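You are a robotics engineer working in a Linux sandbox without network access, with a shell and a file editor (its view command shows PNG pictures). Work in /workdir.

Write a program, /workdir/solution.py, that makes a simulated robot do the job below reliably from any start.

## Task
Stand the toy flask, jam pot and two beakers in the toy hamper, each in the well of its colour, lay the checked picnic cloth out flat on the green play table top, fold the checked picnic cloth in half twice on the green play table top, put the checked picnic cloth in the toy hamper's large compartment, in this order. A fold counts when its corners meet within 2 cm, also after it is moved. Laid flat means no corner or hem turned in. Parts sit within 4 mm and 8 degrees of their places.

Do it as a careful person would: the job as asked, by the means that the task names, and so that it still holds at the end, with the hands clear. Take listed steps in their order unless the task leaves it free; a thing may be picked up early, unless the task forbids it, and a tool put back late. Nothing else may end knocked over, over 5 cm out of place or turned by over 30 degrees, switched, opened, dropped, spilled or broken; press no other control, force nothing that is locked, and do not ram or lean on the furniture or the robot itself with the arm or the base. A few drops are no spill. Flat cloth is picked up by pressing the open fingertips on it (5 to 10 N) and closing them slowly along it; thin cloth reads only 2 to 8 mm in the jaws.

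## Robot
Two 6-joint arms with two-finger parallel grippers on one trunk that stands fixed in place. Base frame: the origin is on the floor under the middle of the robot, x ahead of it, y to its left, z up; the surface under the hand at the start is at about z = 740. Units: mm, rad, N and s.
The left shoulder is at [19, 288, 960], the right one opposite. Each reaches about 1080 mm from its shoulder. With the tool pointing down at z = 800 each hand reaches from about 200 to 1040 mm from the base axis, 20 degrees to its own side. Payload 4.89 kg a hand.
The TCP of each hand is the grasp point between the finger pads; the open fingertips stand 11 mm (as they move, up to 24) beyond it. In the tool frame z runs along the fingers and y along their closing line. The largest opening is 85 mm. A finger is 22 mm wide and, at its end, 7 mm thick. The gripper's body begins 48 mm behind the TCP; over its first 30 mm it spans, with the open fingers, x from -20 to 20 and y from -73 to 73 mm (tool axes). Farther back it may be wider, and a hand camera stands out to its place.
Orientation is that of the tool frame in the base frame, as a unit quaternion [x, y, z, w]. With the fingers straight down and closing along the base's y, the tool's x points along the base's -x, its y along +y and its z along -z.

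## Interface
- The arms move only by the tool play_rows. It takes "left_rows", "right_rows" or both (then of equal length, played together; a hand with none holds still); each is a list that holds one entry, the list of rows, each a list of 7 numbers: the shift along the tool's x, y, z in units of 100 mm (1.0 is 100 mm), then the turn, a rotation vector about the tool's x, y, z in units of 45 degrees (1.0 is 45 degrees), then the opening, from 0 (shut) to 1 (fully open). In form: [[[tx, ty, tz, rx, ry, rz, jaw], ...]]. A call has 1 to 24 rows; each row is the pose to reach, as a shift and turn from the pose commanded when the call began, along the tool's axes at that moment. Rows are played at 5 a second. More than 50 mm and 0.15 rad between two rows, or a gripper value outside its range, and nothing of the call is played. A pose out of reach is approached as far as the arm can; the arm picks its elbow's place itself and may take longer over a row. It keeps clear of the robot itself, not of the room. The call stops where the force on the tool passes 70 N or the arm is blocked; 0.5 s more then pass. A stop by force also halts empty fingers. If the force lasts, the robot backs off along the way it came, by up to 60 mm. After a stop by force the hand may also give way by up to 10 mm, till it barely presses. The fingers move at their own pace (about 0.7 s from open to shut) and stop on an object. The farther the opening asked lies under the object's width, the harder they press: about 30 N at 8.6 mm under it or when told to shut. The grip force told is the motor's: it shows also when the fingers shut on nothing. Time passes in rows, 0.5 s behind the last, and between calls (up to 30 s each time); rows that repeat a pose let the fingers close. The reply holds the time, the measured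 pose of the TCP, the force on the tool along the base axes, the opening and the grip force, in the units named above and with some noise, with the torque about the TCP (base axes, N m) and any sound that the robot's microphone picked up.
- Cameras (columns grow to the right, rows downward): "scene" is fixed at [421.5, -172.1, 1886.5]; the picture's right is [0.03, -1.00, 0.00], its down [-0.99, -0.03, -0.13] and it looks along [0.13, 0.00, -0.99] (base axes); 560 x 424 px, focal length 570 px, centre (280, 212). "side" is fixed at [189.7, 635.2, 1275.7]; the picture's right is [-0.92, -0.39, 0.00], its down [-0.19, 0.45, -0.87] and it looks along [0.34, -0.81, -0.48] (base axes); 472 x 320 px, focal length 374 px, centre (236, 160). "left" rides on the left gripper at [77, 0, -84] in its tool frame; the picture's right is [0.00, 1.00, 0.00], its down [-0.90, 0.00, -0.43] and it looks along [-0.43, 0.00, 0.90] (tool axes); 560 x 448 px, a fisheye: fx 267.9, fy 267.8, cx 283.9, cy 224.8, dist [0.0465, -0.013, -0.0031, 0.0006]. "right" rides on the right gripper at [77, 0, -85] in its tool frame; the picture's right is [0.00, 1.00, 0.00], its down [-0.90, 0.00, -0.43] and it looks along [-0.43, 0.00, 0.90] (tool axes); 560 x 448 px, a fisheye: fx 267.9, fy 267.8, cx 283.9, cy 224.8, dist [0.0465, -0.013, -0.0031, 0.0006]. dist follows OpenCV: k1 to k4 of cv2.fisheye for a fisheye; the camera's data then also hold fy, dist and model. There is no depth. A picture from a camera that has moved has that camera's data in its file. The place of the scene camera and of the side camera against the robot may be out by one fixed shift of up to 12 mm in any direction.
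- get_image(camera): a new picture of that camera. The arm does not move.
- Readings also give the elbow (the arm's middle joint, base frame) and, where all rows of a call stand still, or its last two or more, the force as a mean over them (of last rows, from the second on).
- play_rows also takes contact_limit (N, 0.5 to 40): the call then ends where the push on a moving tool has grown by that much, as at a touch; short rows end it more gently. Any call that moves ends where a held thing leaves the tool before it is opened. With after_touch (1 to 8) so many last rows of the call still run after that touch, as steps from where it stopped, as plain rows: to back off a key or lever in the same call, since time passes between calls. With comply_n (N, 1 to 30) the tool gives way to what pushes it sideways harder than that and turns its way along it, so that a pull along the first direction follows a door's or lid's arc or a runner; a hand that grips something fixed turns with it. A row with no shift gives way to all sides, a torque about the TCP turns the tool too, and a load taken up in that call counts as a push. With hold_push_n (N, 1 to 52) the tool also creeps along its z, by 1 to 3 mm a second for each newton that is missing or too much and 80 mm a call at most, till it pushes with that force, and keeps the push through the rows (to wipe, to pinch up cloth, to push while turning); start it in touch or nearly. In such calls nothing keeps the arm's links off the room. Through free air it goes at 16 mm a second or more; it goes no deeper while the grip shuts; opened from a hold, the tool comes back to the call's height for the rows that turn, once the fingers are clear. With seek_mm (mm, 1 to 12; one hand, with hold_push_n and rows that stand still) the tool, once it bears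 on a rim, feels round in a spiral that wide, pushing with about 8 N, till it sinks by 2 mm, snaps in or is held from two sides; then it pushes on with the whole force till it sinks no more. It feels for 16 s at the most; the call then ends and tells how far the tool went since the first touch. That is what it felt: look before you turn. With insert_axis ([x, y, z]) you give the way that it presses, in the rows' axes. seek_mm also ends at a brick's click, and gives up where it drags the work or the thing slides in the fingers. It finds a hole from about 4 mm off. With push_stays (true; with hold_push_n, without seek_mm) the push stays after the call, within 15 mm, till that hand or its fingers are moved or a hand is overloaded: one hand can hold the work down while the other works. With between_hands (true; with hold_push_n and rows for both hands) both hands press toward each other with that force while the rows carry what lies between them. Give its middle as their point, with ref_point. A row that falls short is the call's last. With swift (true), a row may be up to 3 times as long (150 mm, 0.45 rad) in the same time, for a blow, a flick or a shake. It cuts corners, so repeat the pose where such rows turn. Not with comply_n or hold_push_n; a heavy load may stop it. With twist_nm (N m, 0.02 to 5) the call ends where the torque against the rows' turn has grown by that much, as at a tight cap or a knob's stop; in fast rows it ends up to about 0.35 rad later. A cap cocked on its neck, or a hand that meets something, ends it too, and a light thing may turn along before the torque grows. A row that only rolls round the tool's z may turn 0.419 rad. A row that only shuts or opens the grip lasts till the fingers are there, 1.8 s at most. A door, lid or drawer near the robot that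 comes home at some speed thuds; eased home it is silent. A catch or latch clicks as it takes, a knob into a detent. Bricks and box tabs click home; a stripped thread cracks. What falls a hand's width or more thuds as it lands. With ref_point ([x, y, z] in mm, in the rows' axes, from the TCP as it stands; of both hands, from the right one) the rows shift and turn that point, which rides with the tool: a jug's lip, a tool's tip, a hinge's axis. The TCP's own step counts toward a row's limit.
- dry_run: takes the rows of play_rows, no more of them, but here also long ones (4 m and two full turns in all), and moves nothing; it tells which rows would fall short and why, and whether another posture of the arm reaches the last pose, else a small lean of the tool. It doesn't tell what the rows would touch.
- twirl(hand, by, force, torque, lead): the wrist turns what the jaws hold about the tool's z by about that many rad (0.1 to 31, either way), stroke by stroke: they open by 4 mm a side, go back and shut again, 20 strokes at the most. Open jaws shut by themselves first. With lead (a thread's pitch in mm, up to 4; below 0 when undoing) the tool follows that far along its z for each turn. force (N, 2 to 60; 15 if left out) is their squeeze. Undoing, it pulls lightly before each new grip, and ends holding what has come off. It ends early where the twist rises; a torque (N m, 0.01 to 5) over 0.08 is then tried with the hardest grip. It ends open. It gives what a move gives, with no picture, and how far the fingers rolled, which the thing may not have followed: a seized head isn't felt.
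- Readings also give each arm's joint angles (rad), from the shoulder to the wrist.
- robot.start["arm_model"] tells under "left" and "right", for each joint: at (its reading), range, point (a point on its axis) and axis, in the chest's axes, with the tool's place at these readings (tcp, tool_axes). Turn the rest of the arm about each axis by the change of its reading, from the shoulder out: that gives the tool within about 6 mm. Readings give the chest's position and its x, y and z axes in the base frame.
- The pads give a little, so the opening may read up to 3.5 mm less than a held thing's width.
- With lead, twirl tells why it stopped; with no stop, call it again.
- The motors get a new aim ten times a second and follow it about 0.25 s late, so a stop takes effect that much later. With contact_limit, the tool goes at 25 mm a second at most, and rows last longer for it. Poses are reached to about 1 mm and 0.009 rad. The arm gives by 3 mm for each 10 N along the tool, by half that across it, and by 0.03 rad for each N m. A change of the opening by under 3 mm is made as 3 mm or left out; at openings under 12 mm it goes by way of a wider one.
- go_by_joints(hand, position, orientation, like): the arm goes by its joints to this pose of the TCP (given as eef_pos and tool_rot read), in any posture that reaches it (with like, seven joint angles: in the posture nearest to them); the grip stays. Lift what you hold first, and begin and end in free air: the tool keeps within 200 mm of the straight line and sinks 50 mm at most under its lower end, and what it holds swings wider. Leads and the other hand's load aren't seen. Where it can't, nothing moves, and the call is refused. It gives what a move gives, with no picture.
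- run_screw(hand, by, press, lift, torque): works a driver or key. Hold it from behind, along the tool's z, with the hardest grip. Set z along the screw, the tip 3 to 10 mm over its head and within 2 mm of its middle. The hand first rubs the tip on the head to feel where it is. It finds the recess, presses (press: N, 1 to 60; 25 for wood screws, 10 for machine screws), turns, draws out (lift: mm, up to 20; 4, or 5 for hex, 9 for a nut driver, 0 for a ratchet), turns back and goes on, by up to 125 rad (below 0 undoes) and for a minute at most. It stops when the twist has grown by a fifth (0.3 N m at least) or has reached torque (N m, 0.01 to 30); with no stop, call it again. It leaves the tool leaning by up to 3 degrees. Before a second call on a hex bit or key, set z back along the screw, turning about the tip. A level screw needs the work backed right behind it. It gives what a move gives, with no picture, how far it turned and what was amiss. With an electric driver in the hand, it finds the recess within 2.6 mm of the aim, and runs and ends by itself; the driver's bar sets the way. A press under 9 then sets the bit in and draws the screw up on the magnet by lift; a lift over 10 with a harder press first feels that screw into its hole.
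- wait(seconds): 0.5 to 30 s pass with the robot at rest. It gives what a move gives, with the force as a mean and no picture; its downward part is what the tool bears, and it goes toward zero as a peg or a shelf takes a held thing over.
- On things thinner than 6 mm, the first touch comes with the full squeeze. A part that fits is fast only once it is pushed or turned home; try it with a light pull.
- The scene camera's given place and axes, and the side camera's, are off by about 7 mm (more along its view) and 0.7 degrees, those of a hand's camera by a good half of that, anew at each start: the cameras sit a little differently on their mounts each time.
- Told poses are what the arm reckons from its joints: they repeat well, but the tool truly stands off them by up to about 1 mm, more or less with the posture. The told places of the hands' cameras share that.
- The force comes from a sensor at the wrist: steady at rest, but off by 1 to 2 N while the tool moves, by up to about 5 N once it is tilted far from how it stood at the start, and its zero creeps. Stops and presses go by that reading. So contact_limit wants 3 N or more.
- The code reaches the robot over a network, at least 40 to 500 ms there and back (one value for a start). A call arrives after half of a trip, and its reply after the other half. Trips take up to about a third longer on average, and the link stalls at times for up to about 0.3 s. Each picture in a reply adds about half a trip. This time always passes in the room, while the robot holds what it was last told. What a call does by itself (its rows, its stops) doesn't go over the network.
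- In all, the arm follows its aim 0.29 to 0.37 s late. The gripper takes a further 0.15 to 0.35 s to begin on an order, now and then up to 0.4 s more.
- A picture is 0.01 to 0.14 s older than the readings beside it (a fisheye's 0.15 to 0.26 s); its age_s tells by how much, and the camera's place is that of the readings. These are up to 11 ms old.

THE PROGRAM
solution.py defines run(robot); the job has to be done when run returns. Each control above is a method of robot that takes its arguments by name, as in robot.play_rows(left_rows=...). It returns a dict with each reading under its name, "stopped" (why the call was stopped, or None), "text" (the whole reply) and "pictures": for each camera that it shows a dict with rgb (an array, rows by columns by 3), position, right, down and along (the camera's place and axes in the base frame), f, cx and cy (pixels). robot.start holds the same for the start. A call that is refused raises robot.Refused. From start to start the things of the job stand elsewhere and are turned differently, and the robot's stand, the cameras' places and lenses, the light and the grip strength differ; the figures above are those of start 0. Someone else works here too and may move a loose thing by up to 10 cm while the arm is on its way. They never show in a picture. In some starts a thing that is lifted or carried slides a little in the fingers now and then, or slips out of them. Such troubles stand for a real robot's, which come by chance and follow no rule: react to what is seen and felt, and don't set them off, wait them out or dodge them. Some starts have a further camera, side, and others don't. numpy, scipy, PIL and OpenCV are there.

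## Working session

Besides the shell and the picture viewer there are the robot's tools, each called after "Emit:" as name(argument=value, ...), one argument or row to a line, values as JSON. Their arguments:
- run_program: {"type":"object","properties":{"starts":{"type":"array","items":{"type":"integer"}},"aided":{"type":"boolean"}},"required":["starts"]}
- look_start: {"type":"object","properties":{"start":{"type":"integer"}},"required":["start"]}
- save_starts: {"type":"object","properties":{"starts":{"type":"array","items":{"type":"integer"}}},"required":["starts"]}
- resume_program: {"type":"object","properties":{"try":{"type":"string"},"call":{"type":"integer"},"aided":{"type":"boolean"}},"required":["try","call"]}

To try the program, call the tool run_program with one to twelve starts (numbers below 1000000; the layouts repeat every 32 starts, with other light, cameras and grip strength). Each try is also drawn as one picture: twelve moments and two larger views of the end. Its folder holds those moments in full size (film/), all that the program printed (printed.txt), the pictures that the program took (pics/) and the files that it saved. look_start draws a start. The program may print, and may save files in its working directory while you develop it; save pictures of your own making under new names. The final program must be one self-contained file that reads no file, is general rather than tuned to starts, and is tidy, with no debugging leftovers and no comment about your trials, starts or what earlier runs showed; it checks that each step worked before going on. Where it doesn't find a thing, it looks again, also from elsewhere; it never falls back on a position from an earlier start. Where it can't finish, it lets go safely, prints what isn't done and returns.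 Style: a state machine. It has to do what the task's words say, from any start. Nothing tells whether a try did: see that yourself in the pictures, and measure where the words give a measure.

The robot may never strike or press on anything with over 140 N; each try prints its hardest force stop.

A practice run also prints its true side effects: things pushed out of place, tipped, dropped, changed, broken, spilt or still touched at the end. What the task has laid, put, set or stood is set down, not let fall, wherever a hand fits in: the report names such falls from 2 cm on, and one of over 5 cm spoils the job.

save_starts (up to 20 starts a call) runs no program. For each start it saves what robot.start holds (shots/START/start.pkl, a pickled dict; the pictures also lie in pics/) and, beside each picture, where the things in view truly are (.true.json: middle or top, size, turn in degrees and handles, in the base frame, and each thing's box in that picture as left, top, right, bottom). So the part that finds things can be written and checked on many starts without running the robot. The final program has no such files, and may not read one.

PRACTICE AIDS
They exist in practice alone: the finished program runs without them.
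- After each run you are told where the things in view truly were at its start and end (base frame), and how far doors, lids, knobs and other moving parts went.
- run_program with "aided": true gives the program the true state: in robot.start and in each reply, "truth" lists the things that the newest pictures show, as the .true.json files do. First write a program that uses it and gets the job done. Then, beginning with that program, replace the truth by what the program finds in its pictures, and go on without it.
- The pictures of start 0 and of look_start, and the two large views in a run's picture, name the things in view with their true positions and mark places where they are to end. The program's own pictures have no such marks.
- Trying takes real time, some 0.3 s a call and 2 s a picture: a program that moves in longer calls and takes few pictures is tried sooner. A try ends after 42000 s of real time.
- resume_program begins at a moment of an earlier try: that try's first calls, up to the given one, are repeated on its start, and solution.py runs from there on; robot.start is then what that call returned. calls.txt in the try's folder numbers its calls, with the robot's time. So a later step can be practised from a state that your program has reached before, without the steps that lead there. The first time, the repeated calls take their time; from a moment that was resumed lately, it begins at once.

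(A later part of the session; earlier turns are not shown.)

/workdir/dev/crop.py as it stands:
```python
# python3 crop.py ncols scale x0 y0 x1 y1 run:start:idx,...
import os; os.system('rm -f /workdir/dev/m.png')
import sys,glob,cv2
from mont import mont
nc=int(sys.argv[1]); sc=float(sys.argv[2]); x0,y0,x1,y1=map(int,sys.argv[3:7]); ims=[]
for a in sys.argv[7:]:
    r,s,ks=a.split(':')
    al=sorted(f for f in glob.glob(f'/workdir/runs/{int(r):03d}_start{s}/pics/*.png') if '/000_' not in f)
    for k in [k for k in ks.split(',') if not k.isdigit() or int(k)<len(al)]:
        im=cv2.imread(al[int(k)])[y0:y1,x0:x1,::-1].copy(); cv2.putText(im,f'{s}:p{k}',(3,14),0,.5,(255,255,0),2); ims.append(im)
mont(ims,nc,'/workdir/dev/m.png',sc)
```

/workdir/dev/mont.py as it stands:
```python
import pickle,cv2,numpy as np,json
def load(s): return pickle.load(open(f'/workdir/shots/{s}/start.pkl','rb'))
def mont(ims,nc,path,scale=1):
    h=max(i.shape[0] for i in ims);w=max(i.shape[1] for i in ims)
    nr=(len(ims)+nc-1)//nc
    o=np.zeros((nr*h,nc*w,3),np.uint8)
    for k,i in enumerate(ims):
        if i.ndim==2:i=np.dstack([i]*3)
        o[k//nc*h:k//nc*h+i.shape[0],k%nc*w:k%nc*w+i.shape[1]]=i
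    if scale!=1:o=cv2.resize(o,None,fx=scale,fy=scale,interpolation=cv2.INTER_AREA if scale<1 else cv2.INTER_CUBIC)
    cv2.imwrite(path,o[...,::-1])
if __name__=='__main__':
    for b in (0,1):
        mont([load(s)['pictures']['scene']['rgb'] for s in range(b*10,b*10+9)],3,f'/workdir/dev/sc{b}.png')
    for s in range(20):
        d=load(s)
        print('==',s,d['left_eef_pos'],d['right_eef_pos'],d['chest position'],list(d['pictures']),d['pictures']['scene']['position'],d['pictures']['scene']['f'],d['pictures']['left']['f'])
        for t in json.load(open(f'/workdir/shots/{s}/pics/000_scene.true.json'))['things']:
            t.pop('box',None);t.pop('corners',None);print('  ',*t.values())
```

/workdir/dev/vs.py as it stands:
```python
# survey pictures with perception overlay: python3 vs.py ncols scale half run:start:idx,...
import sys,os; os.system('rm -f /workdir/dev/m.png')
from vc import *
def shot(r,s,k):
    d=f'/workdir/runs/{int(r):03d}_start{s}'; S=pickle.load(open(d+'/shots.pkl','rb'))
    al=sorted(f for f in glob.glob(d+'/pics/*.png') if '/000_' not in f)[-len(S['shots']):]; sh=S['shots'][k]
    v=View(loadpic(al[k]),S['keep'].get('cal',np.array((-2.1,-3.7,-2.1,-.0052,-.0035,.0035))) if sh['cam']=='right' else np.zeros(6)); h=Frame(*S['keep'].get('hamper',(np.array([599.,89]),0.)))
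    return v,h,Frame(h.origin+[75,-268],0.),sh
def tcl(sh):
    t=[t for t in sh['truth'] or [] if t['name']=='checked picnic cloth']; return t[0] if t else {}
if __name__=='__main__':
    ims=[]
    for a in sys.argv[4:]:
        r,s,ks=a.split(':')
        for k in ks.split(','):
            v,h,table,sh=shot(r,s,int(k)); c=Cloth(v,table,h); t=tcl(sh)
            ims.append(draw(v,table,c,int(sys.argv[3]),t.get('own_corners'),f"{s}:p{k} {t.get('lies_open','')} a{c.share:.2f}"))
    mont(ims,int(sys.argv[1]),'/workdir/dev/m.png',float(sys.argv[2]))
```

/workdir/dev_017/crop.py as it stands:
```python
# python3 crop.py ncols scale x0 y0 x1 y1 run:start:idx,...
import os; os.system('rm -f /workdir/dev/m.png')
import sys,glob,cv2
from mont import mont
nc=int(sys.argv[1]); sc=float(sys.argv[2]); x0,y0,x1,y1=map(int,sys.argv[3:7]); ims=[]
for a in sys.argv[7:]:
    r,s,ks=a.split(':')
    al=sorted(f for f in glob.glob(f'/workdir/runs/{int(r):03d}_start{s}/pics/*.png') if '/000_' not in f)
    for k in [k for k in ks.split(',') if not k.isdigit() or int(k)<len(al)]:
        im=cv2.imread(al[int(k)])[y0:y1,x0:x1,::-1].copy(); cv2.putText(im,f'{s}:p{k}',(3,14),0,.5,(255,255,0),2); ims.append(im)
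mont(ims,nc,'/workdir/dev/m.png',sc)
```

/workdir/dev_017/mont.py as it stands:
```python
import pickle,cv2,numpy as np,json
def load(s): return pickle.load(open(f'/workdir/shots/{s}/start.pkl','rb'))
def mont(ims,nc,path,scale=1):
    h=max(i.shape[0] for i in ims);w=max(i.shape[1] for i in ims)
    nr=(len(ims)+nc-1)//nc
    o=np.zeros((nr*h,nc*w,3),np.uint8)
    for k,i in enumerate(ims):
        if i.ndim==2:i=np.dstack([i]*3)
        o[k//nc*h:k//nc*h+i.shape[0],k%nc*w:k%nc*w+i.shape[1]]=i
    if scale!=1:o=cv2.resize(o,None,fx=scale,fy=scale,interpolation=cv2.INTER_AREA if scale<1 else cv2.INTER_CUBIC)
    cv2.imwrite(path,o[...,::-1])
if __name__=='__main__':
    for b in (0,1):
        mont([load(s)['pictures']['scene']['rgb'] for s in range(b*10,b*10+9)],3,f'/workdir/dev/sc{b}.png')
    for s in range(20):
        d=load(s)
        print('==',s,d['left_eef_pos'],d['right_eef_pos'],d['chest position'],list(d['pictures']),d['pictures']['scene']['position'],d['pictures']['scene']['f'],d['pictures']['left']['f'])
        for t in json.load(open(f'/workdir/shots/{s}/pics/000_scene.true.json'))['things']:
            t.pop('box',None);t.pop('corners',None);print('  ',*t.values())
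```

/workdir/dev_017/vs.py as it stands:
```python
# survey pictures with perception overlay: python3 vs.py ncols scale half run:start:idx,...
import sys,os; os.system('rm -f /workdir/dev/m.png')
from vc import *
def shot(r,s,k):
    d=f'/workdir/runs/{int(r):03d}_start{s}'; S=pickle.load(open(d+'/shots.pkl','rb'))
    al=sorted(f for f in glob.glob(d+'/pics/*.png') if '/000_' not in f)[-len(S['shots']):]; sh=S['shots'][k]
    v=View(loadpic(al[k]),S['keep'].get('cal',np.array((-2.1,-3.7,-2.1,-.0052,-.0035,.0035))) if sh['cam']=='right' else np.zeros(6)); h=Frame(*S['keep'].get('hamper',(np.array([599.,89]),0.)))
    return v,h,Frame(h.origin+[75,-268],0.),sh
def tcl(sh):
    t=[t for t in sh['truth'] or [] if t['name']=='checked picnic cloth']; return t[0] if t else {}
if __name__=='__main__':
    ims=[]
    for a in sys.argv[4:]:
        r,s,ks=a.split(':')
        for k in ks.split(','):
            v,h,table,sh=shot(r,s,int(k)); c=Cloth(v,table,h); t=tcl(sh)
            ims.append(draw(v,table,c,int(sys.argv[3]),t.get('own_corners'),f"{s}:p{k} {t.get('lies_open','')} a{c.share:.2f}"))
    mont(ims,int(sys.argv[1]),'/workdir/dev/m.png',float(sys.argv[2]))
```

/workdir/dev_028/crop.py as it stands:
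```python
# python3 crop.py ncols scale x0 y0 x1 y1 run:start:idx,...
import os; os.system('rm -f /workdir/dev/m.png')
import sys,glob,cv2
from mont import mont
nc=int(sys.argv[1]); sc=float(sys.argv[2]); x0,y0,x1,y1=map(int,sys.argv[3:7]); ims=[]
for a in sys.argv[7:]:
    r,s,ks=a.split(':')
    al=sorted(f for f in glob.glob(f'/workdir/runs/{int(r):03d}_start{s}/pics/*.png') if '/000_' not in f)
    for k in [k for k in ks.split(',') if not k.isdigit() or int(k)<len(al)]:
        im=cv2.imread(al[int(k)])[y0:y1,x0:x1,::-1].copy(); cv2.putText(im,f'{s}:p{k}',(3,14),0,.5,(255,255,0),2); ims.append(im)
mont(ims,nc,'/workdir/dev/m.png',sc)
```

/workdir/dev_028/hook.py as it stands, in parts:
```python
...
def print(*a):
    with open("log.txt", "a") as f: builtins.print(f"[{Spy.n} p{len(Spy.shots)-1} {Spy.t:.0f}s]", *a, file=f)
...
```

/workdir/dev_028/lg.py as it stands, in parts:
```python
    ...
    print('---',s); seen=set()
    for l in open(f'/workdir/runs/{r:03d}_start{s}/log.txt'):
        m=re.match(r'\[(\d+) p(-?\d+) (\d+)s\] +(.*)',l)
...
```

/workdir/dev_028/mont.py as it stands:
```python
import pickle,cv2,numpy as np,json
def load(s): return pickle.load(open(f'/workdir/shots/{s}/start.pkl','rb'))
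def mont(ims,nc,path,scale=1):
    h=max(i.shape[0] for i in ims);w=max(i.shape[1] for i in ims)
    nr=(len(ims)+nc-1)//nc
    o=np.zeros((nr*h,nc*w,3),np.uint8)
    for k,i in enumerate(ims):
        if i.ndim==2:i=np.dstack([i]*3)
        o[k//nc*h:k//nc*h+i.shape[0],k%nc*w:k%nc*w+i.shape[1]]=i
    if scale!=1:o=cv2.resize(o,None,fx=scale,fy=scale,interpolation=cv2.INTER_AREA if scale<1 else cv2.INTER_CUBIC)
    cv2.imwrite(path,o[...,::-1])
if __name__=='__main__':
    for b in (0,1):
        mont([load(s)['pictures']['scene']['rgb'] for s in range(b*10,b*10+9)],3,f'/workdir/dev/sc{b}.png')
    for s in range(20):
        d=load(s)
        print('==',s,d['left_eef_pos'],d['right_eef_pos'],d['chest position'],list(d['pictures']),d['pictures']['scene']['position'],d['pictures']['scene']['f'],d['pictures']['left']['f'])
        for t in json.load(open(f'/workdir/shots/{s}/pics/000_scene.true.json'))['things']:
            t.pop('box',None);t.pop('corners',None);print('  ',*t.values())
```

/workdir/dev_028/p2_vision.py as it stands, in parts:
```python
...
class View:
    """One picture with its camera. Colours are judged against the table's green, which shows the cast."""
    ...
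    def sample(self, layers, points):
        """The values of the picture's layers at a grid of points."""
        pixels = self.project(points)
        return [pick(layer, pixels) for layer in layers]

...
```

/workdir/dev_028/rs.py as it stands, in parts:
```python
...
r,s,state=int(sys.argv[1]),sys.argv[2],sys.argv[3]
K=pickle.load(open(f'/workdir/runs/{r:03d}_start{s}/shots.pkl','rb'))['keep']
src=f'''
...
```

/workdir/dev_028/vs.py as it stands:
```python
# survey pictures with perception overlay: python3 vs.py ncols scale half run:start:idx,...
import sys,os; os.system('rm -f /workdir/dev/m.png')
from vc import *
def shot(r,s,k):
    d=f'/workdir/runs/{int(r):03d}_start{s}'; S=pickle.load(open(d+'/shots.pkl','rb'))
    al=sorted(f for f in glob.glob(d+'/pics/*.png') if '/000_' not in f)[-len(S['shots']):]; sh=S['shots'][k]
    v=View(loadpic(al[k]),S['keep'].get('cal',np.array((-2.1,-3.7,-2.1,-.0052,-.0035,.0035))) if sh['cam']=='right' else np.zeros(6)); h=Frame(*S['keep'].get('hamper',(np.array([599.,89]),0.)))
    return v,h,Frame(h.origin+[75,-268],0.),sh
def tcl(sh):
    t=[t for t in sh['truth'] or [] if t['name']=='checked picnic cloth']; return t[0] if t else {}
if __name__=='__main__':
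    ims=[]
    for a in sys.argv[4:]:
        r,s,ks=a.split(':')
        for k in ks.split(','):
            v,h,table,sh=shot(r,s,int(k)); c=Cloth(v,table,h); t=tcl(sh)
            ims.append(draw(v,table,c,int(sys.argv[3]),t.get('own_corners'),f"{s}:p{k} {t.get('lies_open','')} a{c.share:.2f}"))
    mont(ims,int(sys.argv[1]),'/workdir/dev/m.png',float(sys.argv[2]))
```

View /workdir/dev/m.png

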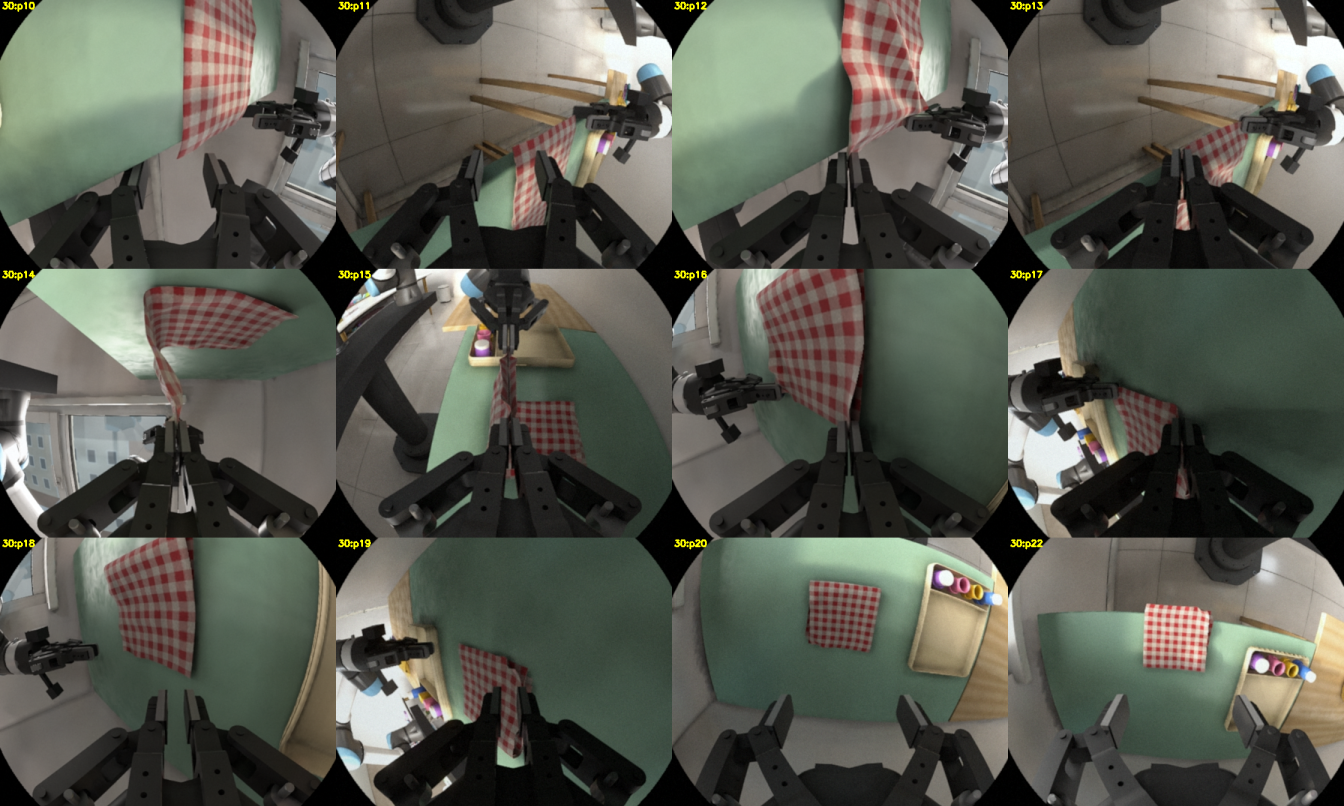

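```bash
cd /workdir/dev; cat ld.py; python3 - <<'E'
exec(open('/workdir/dev/ld.py').read())
import json,glob,pickle
def view(f,cal):
    j=json.load(open(f[:-4]+'.json')); j['rgb']=cv2.imread(f)[...,::-1]; return View(j,cal)
def edge(v,e,ys,z=740):
    out=[]
    for y in ys:
        xs=np.arange(e-25,e+25,0.25); P=np.stack(np.broadcast_arrays(xs[None],y+np.arange(-10,11)[:,None],z),-1)
        g,=v.sample([v.red+v.blue],P); g=g.mean(0); a,b=g[:40].mean(),g[-40:].mean()
        out.append(round(xs[0]+0.25*np.clip((g-b)/(a-b),0,1).round().sum()-e,1))
    return out
for r,s in ((32,30),(28,0),(28,12),(28,20),(28,4),(28,24)):
    d=f'/workdir/runs/{r:03d}_start{s}'; K=pickle.load(open(d+'/shots.pkl','rb'))['keep']; h=K['hamper'][0]
    n=0
    for f in sorted(glob.glob(d+'/pics/*right.png'))[::-1]:
        v=view(f,K['cal'])
        if v.position[2]>1050 and v.axes[2,2]<-0.8 and v.position[0]<h[0]+20:
            print(r,s,f[-13:],h.round(1),v.position.round(),edge(v,round(h[0]/50)*50-170,h[1]+np.array([-560,-480,-150,-100]))); n+=1
            if n==2: break
E
```

```text
# loaders for saved runs
from vs import *
np.set_printoptions(precision=1,suppress=True,linewidth=200,legacy="1.25")
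def toolpose(s,v,cam='right'):
    st=pickle.load(open(f'/workdir/shots/{s}/start.pkl','rb')); p=st['pictures'][cam]
    ax=lambda p:np.column_stack([p[n] for n in('right','down','along')])
    R0=Rotation.from_quat(st[cam+'_tool_rot']).as_matrix(); M=R0.T@ax(p); m=R0.T@(np.array(p['position'])-st[cam+'_eef_pos'])
    R=ax(v.picture)@M.T; return v.picture['position']-R@m,R
TN=('toy flask','toy beaker','toy jam pot')
32 30 203_right.png [599.6 -17.1] [ 390. -300. 1105.] [-6.8, -7.2, -7.2, -5.8]
32 30 195_right.png [599.6 -17.1] [ 593. -300. 1104.] [4.8, 18.2, -7.0, -4.5]
28 0 203_right.png [599.2  82.8] [ 537. -190. 1178.] [-5.0, -6.0, -6.0, -5.5]
28 0 178_right.png [599.2  82.8] [ 563. -187. 1178.] [-5.0, -6.0, -7.2, -5.5]
28 12 183_right.png [700.5 -16.9] [ 608. -311. 1091.] [-2.8, -4.2, -4.5, -4.2]
28 12 168_right.png [700.5 -16.9] [ 660. -302. 1170.] [-1.5, -3.2, -2.8, -3.8]
28 20 180_right.png [749.4  81.4] [ 652. -209. 1106.] [-5.5, -6.0, -5.0, -4.2]
28 20 166_right.png [749.4  81.4] [ 706. -182. 1185.] [-5.2, -6.0, -8.0, -4.5]
28 4 205_right.png [800.6  83. ] [ 699. -222. 1183.] [-2.8, -4.2, -3.5, -3.2]
28 4 179_right.png [800.6  83. ] [ 678. -232. 1182.] [-2.2, -3.8, -3.5, -3.5]
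28 24 480_right.png [ 498.7 -117.7] [ 379. -638. 1173.] [-7.8, -7.8, -5.5, -5.0]
28 24 474_right.png [ 498.7 -117.7] [ 489. -539. 1171.] [-7.5, -7.8, -7.8, -4.8]
```

```bash
cd /workdir/dev; python3 crop.py 4 0.95 110 20 450 320 28:2:39,45 28:3:34,39,47 28:5:38,41,46 28:8:39 28:9:42,45 28:14:40
```

```text
(no output)
```

View /workdir/dev/m.png

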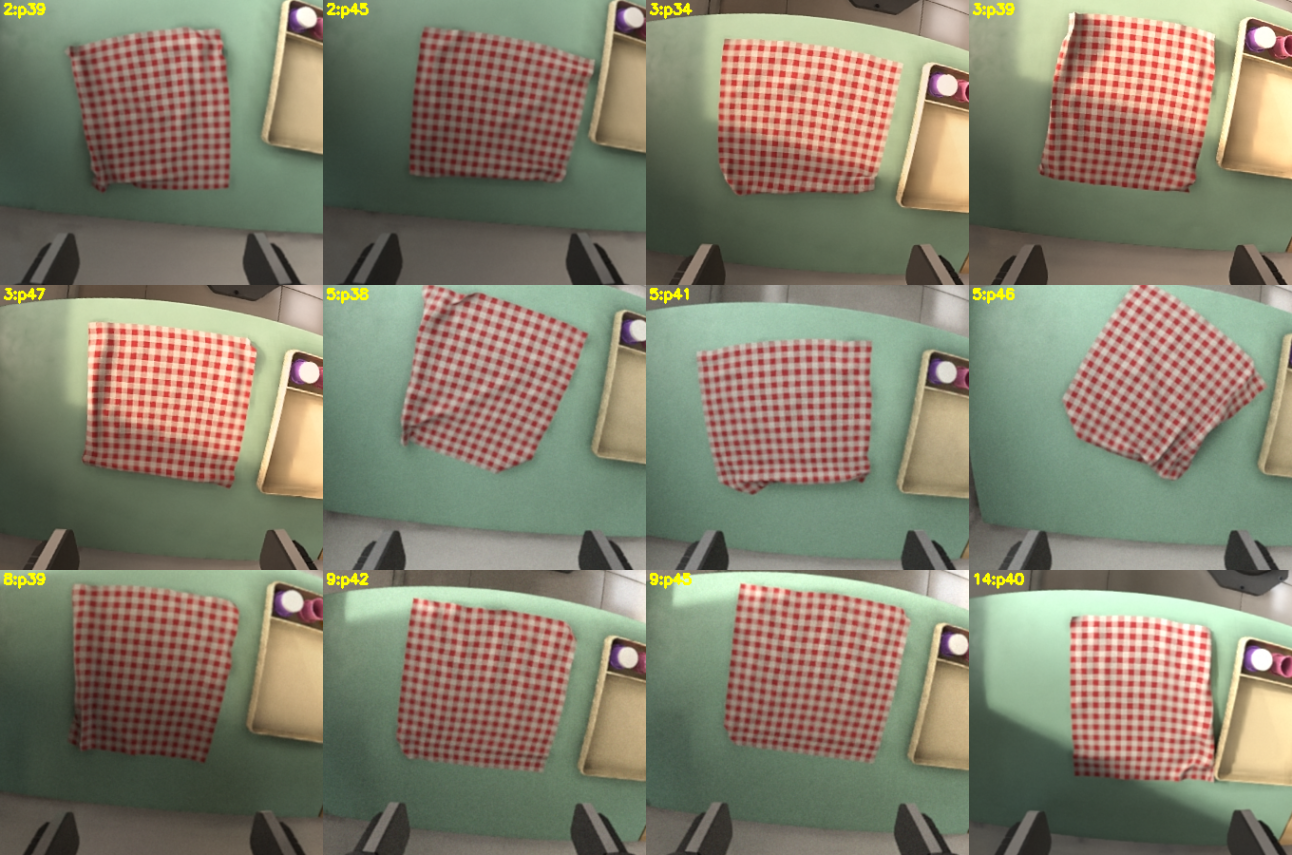

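```bash
cd /workdir; sed -n '/def pinch/,/def lay_by_one_hand/p' dev_017/p6_job.py | grep -v '#DBG'; grep -n "LANDING =\|^CORNER_HOLD\|PINCH\|INSET =" dev_017/p[15]*.py; sed -n '/^class Map/,/^def find_table/p' dev/p2_vision.py; grep -c "slipped\|left the tool" runs/017_start*/log.txt | tr '\n' ' '; grep -h pinched runs/017_start*/log.txt | wc -l
```

```text
    def pinch(self, grips, push=6):
        """Presses the open fingertips on the cloth and shuts them slowly, so that a ridge rises between them."""
        arms, poses = self.arms, {hand: grip.pose for hand, grip in grips.items()}
        self.reach_cloth(poses)
        for extra in (0, 8):
            opening = max(pose.opening for pose in poses.values()) + extra
            if extra:
                arms.move(*({hand: pose.but(opening=opening).shifted(rise * UP) for hand, pose in poses.items()}
                            for rise in (10, 10, 0)))
            openings = [opening] * 4 + list(np.arange(opening - 6, 11, -6)) + [0.0] * 3
            now = arms.poses(poses)
            arms.move(*({hand: now[hand].but(opening=jaw) for hand in now} for jaw in openings), hold_push_n=push + extra / 4)
            self.ease_off(poses)
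            poses = {hand: pose for hand, pose in poses.items() if hand not in self.holding()}
            if not poses:
                return
        raise Trouble("the pinch missed the cloth")

    def ease_off(self, hands):
        """Takes the fingertips just off the table, where they can finish shutting on the ridge."""
        with suppress(Trouble):
            self.arms.move({hand: pose.shifted(4 * UP) for hand, pose in self.arms.poses(hands).items()}, step=2, hold=2)

    def carry(self, stations, step, **options):
        self.arms.move(*stations, step=step, hold=1, **options)
        if len(self.holding()) < len(stations[0]):
            raise Trouble("the cloth has slipped out of the jaws")

    def open_out(self, outward, stroke):
        """Opens the jaws while they press on the cloth, which spreads the ridge; the hands give way outward."""
        poses, openings = self.arms.poses(outward), np.array([13, 13, 13, 13, 13, 20, 27, 34, 41, 48, 48])
        stations = [{hand: pose.but(opening=jaw).shifted(at(stroke * jaw / openings[-1] * heading(outward[hand]), 0))
                     for hand, pose in poses.items()} for jaw in openings]
        self.arms.move(stations[0], hold=1)
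        self.arms.move(*stations[1:], hold_push_n=5)
        self.lift(outward, 40, openings[-1])

    def lay(self, plan):
        self.lead = plan.goal.yaw
        self.arms.move(*plan.lay[:-1], step=30)
        self.arms.move(plan.lay[-1], step=8)
        outward = {hand: grip.outward + plan.swing for hand, grip in plan.grips.items()}
        self.tried = [np.array([plan.lay[-1][hand].tip[:2] + 60 * heading(way) for hand, way in outward.items()])]
        self.cloth_place = plan.goal.world((-CLOTH_SIDE / 2, 0))
        self.pulled = []
        self.open_out(outward, CORNER_HOLD.stroke)

    def lay_by_one_hand(self, hand):
dev_017/p5_plan.py:214:INSET = 35.0
dev_017/p5_plan.py:216:LANDING = [(30, 38), (-10, 30), (0, 6)]
dev_017/p5_plan.py:217:CORNER_HOLD = Hold([(410, 380), *LANDING], 27, [(20, 0), (-260, 100), (-390, 0), (-260, -100)], [(-45, 0)], 2.0)
class Map:
    """A grid of points on a level; rows run along the frame's x and columns along its y."""

    def __init__(self, frame, half, pitch, z=TABLE_Z):
        self.frame, self.half, self.pitch = frame, np.asarray(half, float), pitch
        x, y = (np.arange(-h, h + pitch / 2, pitch) for h in self.half)
        self.points = at(frame.world(np.stack(np.meshgrid(x, y, indexing="ij"), axis=-1)), z)

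    def world(self, cells):
        return self.frame.world(np.asarray(cells, float) * self.pitch - self.half)

    def cells(self, points):
        return (self.frame.local(points) + self.half) / self.pitch


def find_rectangle(votes, grid, half, turns):
    """The frame of the rectangle of that size that gathers the most votes on the grid, or None."""
    size = tuple(int(2 * length / grid.pitch) | 1 for length in half[::-1])
    middle = tuple((np.array(votes.shape[::-1]) - 1) / 2)
    best = (0.2, None)
    for degrees in turns:
        turned = cv2.warpAffine(votes, cv2.getRotationMatrix2D(middle, -degrees, 1), votes.shape[::-1])
        scores = cv2.GaussianBlur(cv2.blur(turned, size, borderType=cv2.BORDER_CONSTANT), (0, 0), 1.5)
        _, score, _, cell = cv2.minMaxLoc(scores)
        if score > best[0]:
            frame = Frame(grid.world(middle[::-1]), grid.frame.yaw + np.radians(degrees))
            best = (score, Frame(frame.world((np.array(cell) - middle)[::-1] * grid.pitch), frame.yaw))
    return best[1]


def find_table(views):
runs/017_start0/log.txt:0 runs/017_start1/log.txt:0 runs/017_start12/log.txt:0 runs/017_start15/log.txt:0 runs/017_start2/log.txt:0 runs/017_start20/log.txt:0 runs/017_start3/log.txt:0 runs/017_start30/log.txt:0 runs/017_start4/log.txt:0 runs/017_start5/log.txt:0 runs/017_start8/log.txt:0 runs/017_start9/log.txt:0 68
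```

```bash
cd /workdir; cat dev/sim.py | cut -c1-260
```

```text
# crude offline world: perfect motion, flat rendering, canned cloth behaviour. python3 sim.py [-v] starts...
import os,json,sys,time
exec(open('/workdir/solution.py').read())
os.makedirs("/tmp/s%d"%os.getpid(),exist_ok=True); os.chdir("/tmp/s%d"%os.getpid())
COL=dict(blue=(40,90,200),purple=(130,80,190),yellow=(220,185,40),pink=(225,110,165))
class Fake:
    class Refused(Exception): pass
    def __init__(s,n):
        s.start=pickle.load(open(f'/workdir/shots/{n}/start.pkl','rb')); s.st={k:v for k,v in s.start.items() if k!='pictures'}; s.st.update(text='',stopped=None)
        T=list({str(t.get('centre',t.get('top'))):t for c in('left','right','scene') for t in json.load(open(f'/workdir/shots/{n}/pics/000_{c}.true.json'))['things']}.values()); g=lambda nm:[t for t in T if t['name']==nm]
        s.table=Frame(np.array(g('green play table top')[0]['top'][:2]),0.); s.h=Frame(s.table.origin-[75,-268],0.); s.rng=np.random.default_rng(n)
        s.toys=[Sighting(toy,np.array(t['centre']),UP) for toy,t in zip(TOYS,g('toy flask')+g('toy jam pot')+g('toy beaker'))]; s.held=None
        if LIE: k=n%4; s.toys[k]=Sighting(TOYS[k],at(s.toys[k].middle,756.5),at(heading(s.rng.uniform(0,6.3)),0))
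        c=np.array(g('checked picnic cloth')[0]['centre'][:2]); s.cf=Frame(c,s.rng.uniform(0,6.3)); s.poly=np.array([(80,80),(20,80),(-50,50),(-75,0),(-60,-55),(0,-75),(55,-50),(80,20.)]); s.stage='heap'
        s.yaw={h:0. for h in HANDS}; s.hold={}; s.trail=[]; s.room=Room(s.table,s.h); s.worst=[99,99]; s.log=[]
        p=s.start['pictures']['right']; s.p=p; ax=np.column_stack([p[k] for k in('right','down','along')]); R0=s.R(RIGHT); s.M=R0.T@ax; s.m=R0.T@(np.array(p['position'])-s.st['right_eef_pos'])
        v=View(p,np.zeros(6)); v.axes=np.diag([1,1,-1.]); v.position=np.zeros(3); s.rays=v.on_level(np.moveaxis(np.mgrid[:448,:560][::-1],0,-1),-1)*[1,1,-1]
    def R(s,h): return Rotation.from_quat(s.st[h+'_tool_rot']).as_matrix()
    def tip(s,h): return np.array(s.st[h+'_eef_pos'])+24*s.R(h)[:,2]
    def play_rows(s,**kw):
        H=[h for h in HANDS if h+'_rows' in kw]; rows={h:np.array(kw[h+'_rows'][0]) for h in H}; p0={h:(np.array(s.st[h+'_eef_pos']),s.R(h)) for h in H}; stop=None; N=len(rows[H[0]]); assert 1<=N<=24
        for h in H:
            r=np.vstack([np.zeros(7),rows[h]]); rs=Rotation.from_rotvec(r[:,3:6]*np.pi/4)
            if norm(np.diff(r[:,:3],axis=0)).max()>(1.5 if kw.get('swift') else .5) or (rs[:-1].inv()*rs[1:]).magnitude().max()>.15 or r[:,6].min()<0 or r[:,6].max()>1: raise s.Refused('step')
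        s.st['time_s']+=.9+4*('hold_push_n' in kw)
        for i in range(N):
            for h in H:
                old=s.R(h); op=s.tip(h); R=p0[h][1]@turn(rows[h][i,3:6]*np.pi/4); s.st[h+'_eef_pos']=p0[h][0]+p0[h][1]@rows[h][i,:3]*100; s.st[h+'_tool_rot']=Rotation.from_matrix(R).as_quat()
                s.yaw[h]-=Rotation.from_matrix(old.T@R).as_rotvec()[2]; s.st[h+'_joint angles']=[-SIDE[h]*s.yaw[h],0]; w=rows[h][i,6]*85; tip=s.tip(h); dt=max(.2,norm(tip-op)/25*('contact_limit' in kw))
                if h==RIGHT:
                    if s.held is None and 20<w<31:
                        for k,t in enumerate(s.toys):
                            if norm(t.level(t.toy.grip_at)-tip)<18: s.held=(k,(t.middle-tip)@R,t.axis@R)
                    if s.held:
                        k,m,a=s.held; t=s.toys[k]=s.toys[k]._replace(middle=tip+R@m,axis=R@a)
                        if w>36: s.held=None
                        else: w=2*t.toy.radius-.3
                        if 'contact_limit' in kw and t.level(0)[2]<floor_under(t.middle,s.h)+2: stop='as was asked'
                if w==0 and tip[2]<775 and h not in s.hold and s.st[h+'_width']>5: s.hold[h]=1; s.trail=[]
                if w==0 and 'hold_push_n' in kw and not s.hold and i and s.stage=='flat':
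                    k=norm(s.cf.world(s.poly)-tip[:2]).argmin(); s.poly[k]+=.85*(s.cf.local(tip)-s.cf.local(op))
                if w>10 and h in s.hold:
                    if all(k in H for k in s.hold): s.drop(); s.hold={}
                    else: del s.hold[h]
                s.st[h+'_width']=2. if h in s.hold else w
            s.st['time_s']+=dt
            if s.hold: s.trail.append(np.mean([s.tip(h) for h in s.hold],0))
            if len(s.hold)==2 and 'contact_limit' in kw and norm(s.tip(LEFT)-s.tip(RIGHT))>(290 if s.stage=='kite' else 266): stop='as was asked'
            A=Arms.__new__(Arms); A.readings=s.st; A.asked={h:s.st[h+'_width'] for h in HANDS}; P=A.poses(); s.yaw={h:float(P[h].yaw) for h in HANDS}
            if i%2 or i==N-1:
                w=[min(s.room.slack(h,P[h]) for h in H),gap_between(*(Posture(h,P[h]).balls for h in HANDS))]
                if min(w)<-3 and min(w)<min(s.worst): print('TIGHT',np.round(w),P[LEFT].numbers,P[RIGHT].numbers)
                s.worst=np.minimum(s.worst,w)
            if stop: break
        return dict(s.st,stopped=stop)
    def drop(s):
        m=s.trail[-1]; far=[p for p in s.trail if norm((p-m)[:2])>70]
        if not far: return
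        lead=bearing(m-far[-1]); L=290
        if len(s.hold)==1: s.stage,o,P='kite',70,[(0,0),(-300,85),(-400,0),(-290,-95)]
        elif s.stage=='kite':
            a=.41; sg=s.rng.choice([1,-1]); s.stage,o='as',65; f=Frame(np.array([0,158.]),-a); P=f.world([(0,0),(-L,0),(-L,-L),(-L*np.tan(a),-L)]); f=Frame(np.array([0,158.]),a); P=np.array([(0,0),(-L,0),(-L,-L),(-L*np.tan(a),-L)])
            s.cf=Frame(Frame(m[:2]+o*heading(lead),lead).world((0,158*sg)),lead+a*sg); s.poly=P*[1,sg]; s.log.append(s.stage); return
        elif s.stage in('as','heap'): s.stage,o,P='flat',70,[(-20,L/2),(-L,L/2),(-L,-L/2),(-25,-L/2)]
        elif s.stage=='flat': s.stage,o,P='half',12,[(0,L/2),(-L/2,L/2),(-L/2,-L/2),(0,-L/2)]
        else: s.stage,o,P=dict(half='quarter').get(s.stage,'packed'),12+32*(s.stage!='half'),[(0,L/4),(-L/2,L/4),(-L/2,-L/4),(0,-L/4)]
        s.cf=Frame(m[:2]+o*heading(lead),lead+s.rng.normal()*.02); s.poly=np.array(P,float); s.log.append(s.stage)
    def get_image(s,camera):
        pass
        R=s.R(RIGHT); ax=R@s.M; pos=np.array(s.st['right_eef_pos'])+R@s.m; d=s.rays@ax.T; hit=lambda z:(pos+d*((z-pos[2])/np.minimum(d[...,2:],-1e-3)))[...,:2]
        im=np.full((448,560,3),150,np.uint8); g=hit(741); im[s.table.beyond(TABLE_HALF,g)<0]=(120,148,128)
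        l=s.cf.local(g); mk=cv2.fillPoly(np.zeros((1000,1000),np.uint8),[np.round(s.poly+500).astype(np.int32)],1); c=pick(mk,np.clip(l+500,-5,1005))>.5
        cl=np.array([(200,200,200),(190,120,120),(170,45,45)])[((l//9.8)%2).sum(-1).astype(int)]
        if s.stage!='packed': im[c]=cl[c]
        im[(s.h.beyond(HAMPER_HALF,hit(770))<0)|(s.h.beyond(HAMPER_HALF,g)<0)]=(185,170,135)
        if s.stage=='packed': im[c]=cl[c]
        w=hit(758)
        for t in TOYS: im[np.abs(norm(w-s.h.world(t.well))-18.5)<1.3]=COL[t.colour]
        pic=dict(s.p,rgb=im,position=pos,right=ax[:,0],down=ax[:,1],along=ax[:,2]); v=View(pic,np.zeros(6))
        for t in sorted(s.toys,key=lambda t:-norm(t.middle-pos)):
            lb=t.labels(v); im[lb==1]=COL[t.toy.colour]; im[lb==2]=205
        return dict(pictures={camera:pic},text='')
V='-v' in sys.argv; LIE='-l' in sys.argv
for n in [int(a) for a in sys.argv[1:] if a[0]!='-']:
    open('log.txt','w'); f=Fake(n); t0=time.time(); Spy.n=0; run(f); L=open('log.txt').read().split('\n')
    if V: builtins.print('\n'.join(l[:230] for l in L if '==' not in l))
    import re
    builtins.print(n,f.h.origin.astype(int),' '.join(f.log),'%ds'%f.st['time_s'],'cpu%d'%(time.time()-t0),np.round(f.worst),'costs',' '.join(m[1]+'@'+m[2] for l in L for m in [re.search(r'cost (\S+) swing \S+ lead (\S+)',l)] if m),[l[-110:] for l in L if 'Whil
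```

```bash
cd /workdir; wc -l dev/*.py; cat dev/b.sh
```

```text
    22 dev/_e.py
   114 dev/_rs.py
    11 dev/a1.py
    22 dev/a10.py
     6 dev/a11.py
    16 dev/a12.py
     4 dev/a13.py
    11 dev/a2.py
    17 dev/a3.py
    35 dev/a4.py
    12 dev/a5.py
    18 dev/a6.py
     6 dev/a7.py
    16 dev/a8.py
    16 dev/a9.py
    10 dev/ch.py
    20 dev/col.py
    11 dev/crop.py
    28 dev/e.py
    66 dev/e1.py
    24 dev/e2.py
    56 dev/e3.py
    52 dev/e4.py
   188 dev/e5.py
     4 dev/ed.py
    20 dev/fake.py
    17 dev/fit1.py
    19 dev/fit2.py
    33 dev/geo.py
    48 dev/hook.py
     9 dev/ld.py
    19 dev/lg.py
    48 dev/lib0.py
    75 dev/lib1.py
    12 dev/lim.py
    19 dev/mont.py
    18 dev/mp.py
   298 dev/p1_base.py
   121 dev/p2_vision.py
   177 dev/p3_toys.py
   162 dev/p4_cloth.py
   310 dev/p5_plan.py
   671 dev/p6_job.py
    29 dev/r0.py
    16 dev/r1.py
    22 dev/r2.py
    13 dev/r3.py
    11 dev/r4.py
    18 dev/rs.py
    88 dev/sim.py
     5 dev/simx.py
    15 dev/sum.py
    18 dev/t1.py
    15 dev/t10.py
    14 dev/t11.py
    14 dev/t2.py
    26 dev/vc.py
    18 dev/vs.py
    38 dev/x1.py
   103 dev/x10.py
    32 dev/x2.py
    44 dev/x3.py
    42 dev/x4.py
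     2 dev/x5.py
    32 dev/x9.py
  3476 total
cd /workdir/dev; cat p1_base.py p2_vision.py p3_toys.py p4_cloth.py p5_plan.py p6_job.py $1 hook.py > ../solution.py; python3 -m py_compile ../solution.py
```

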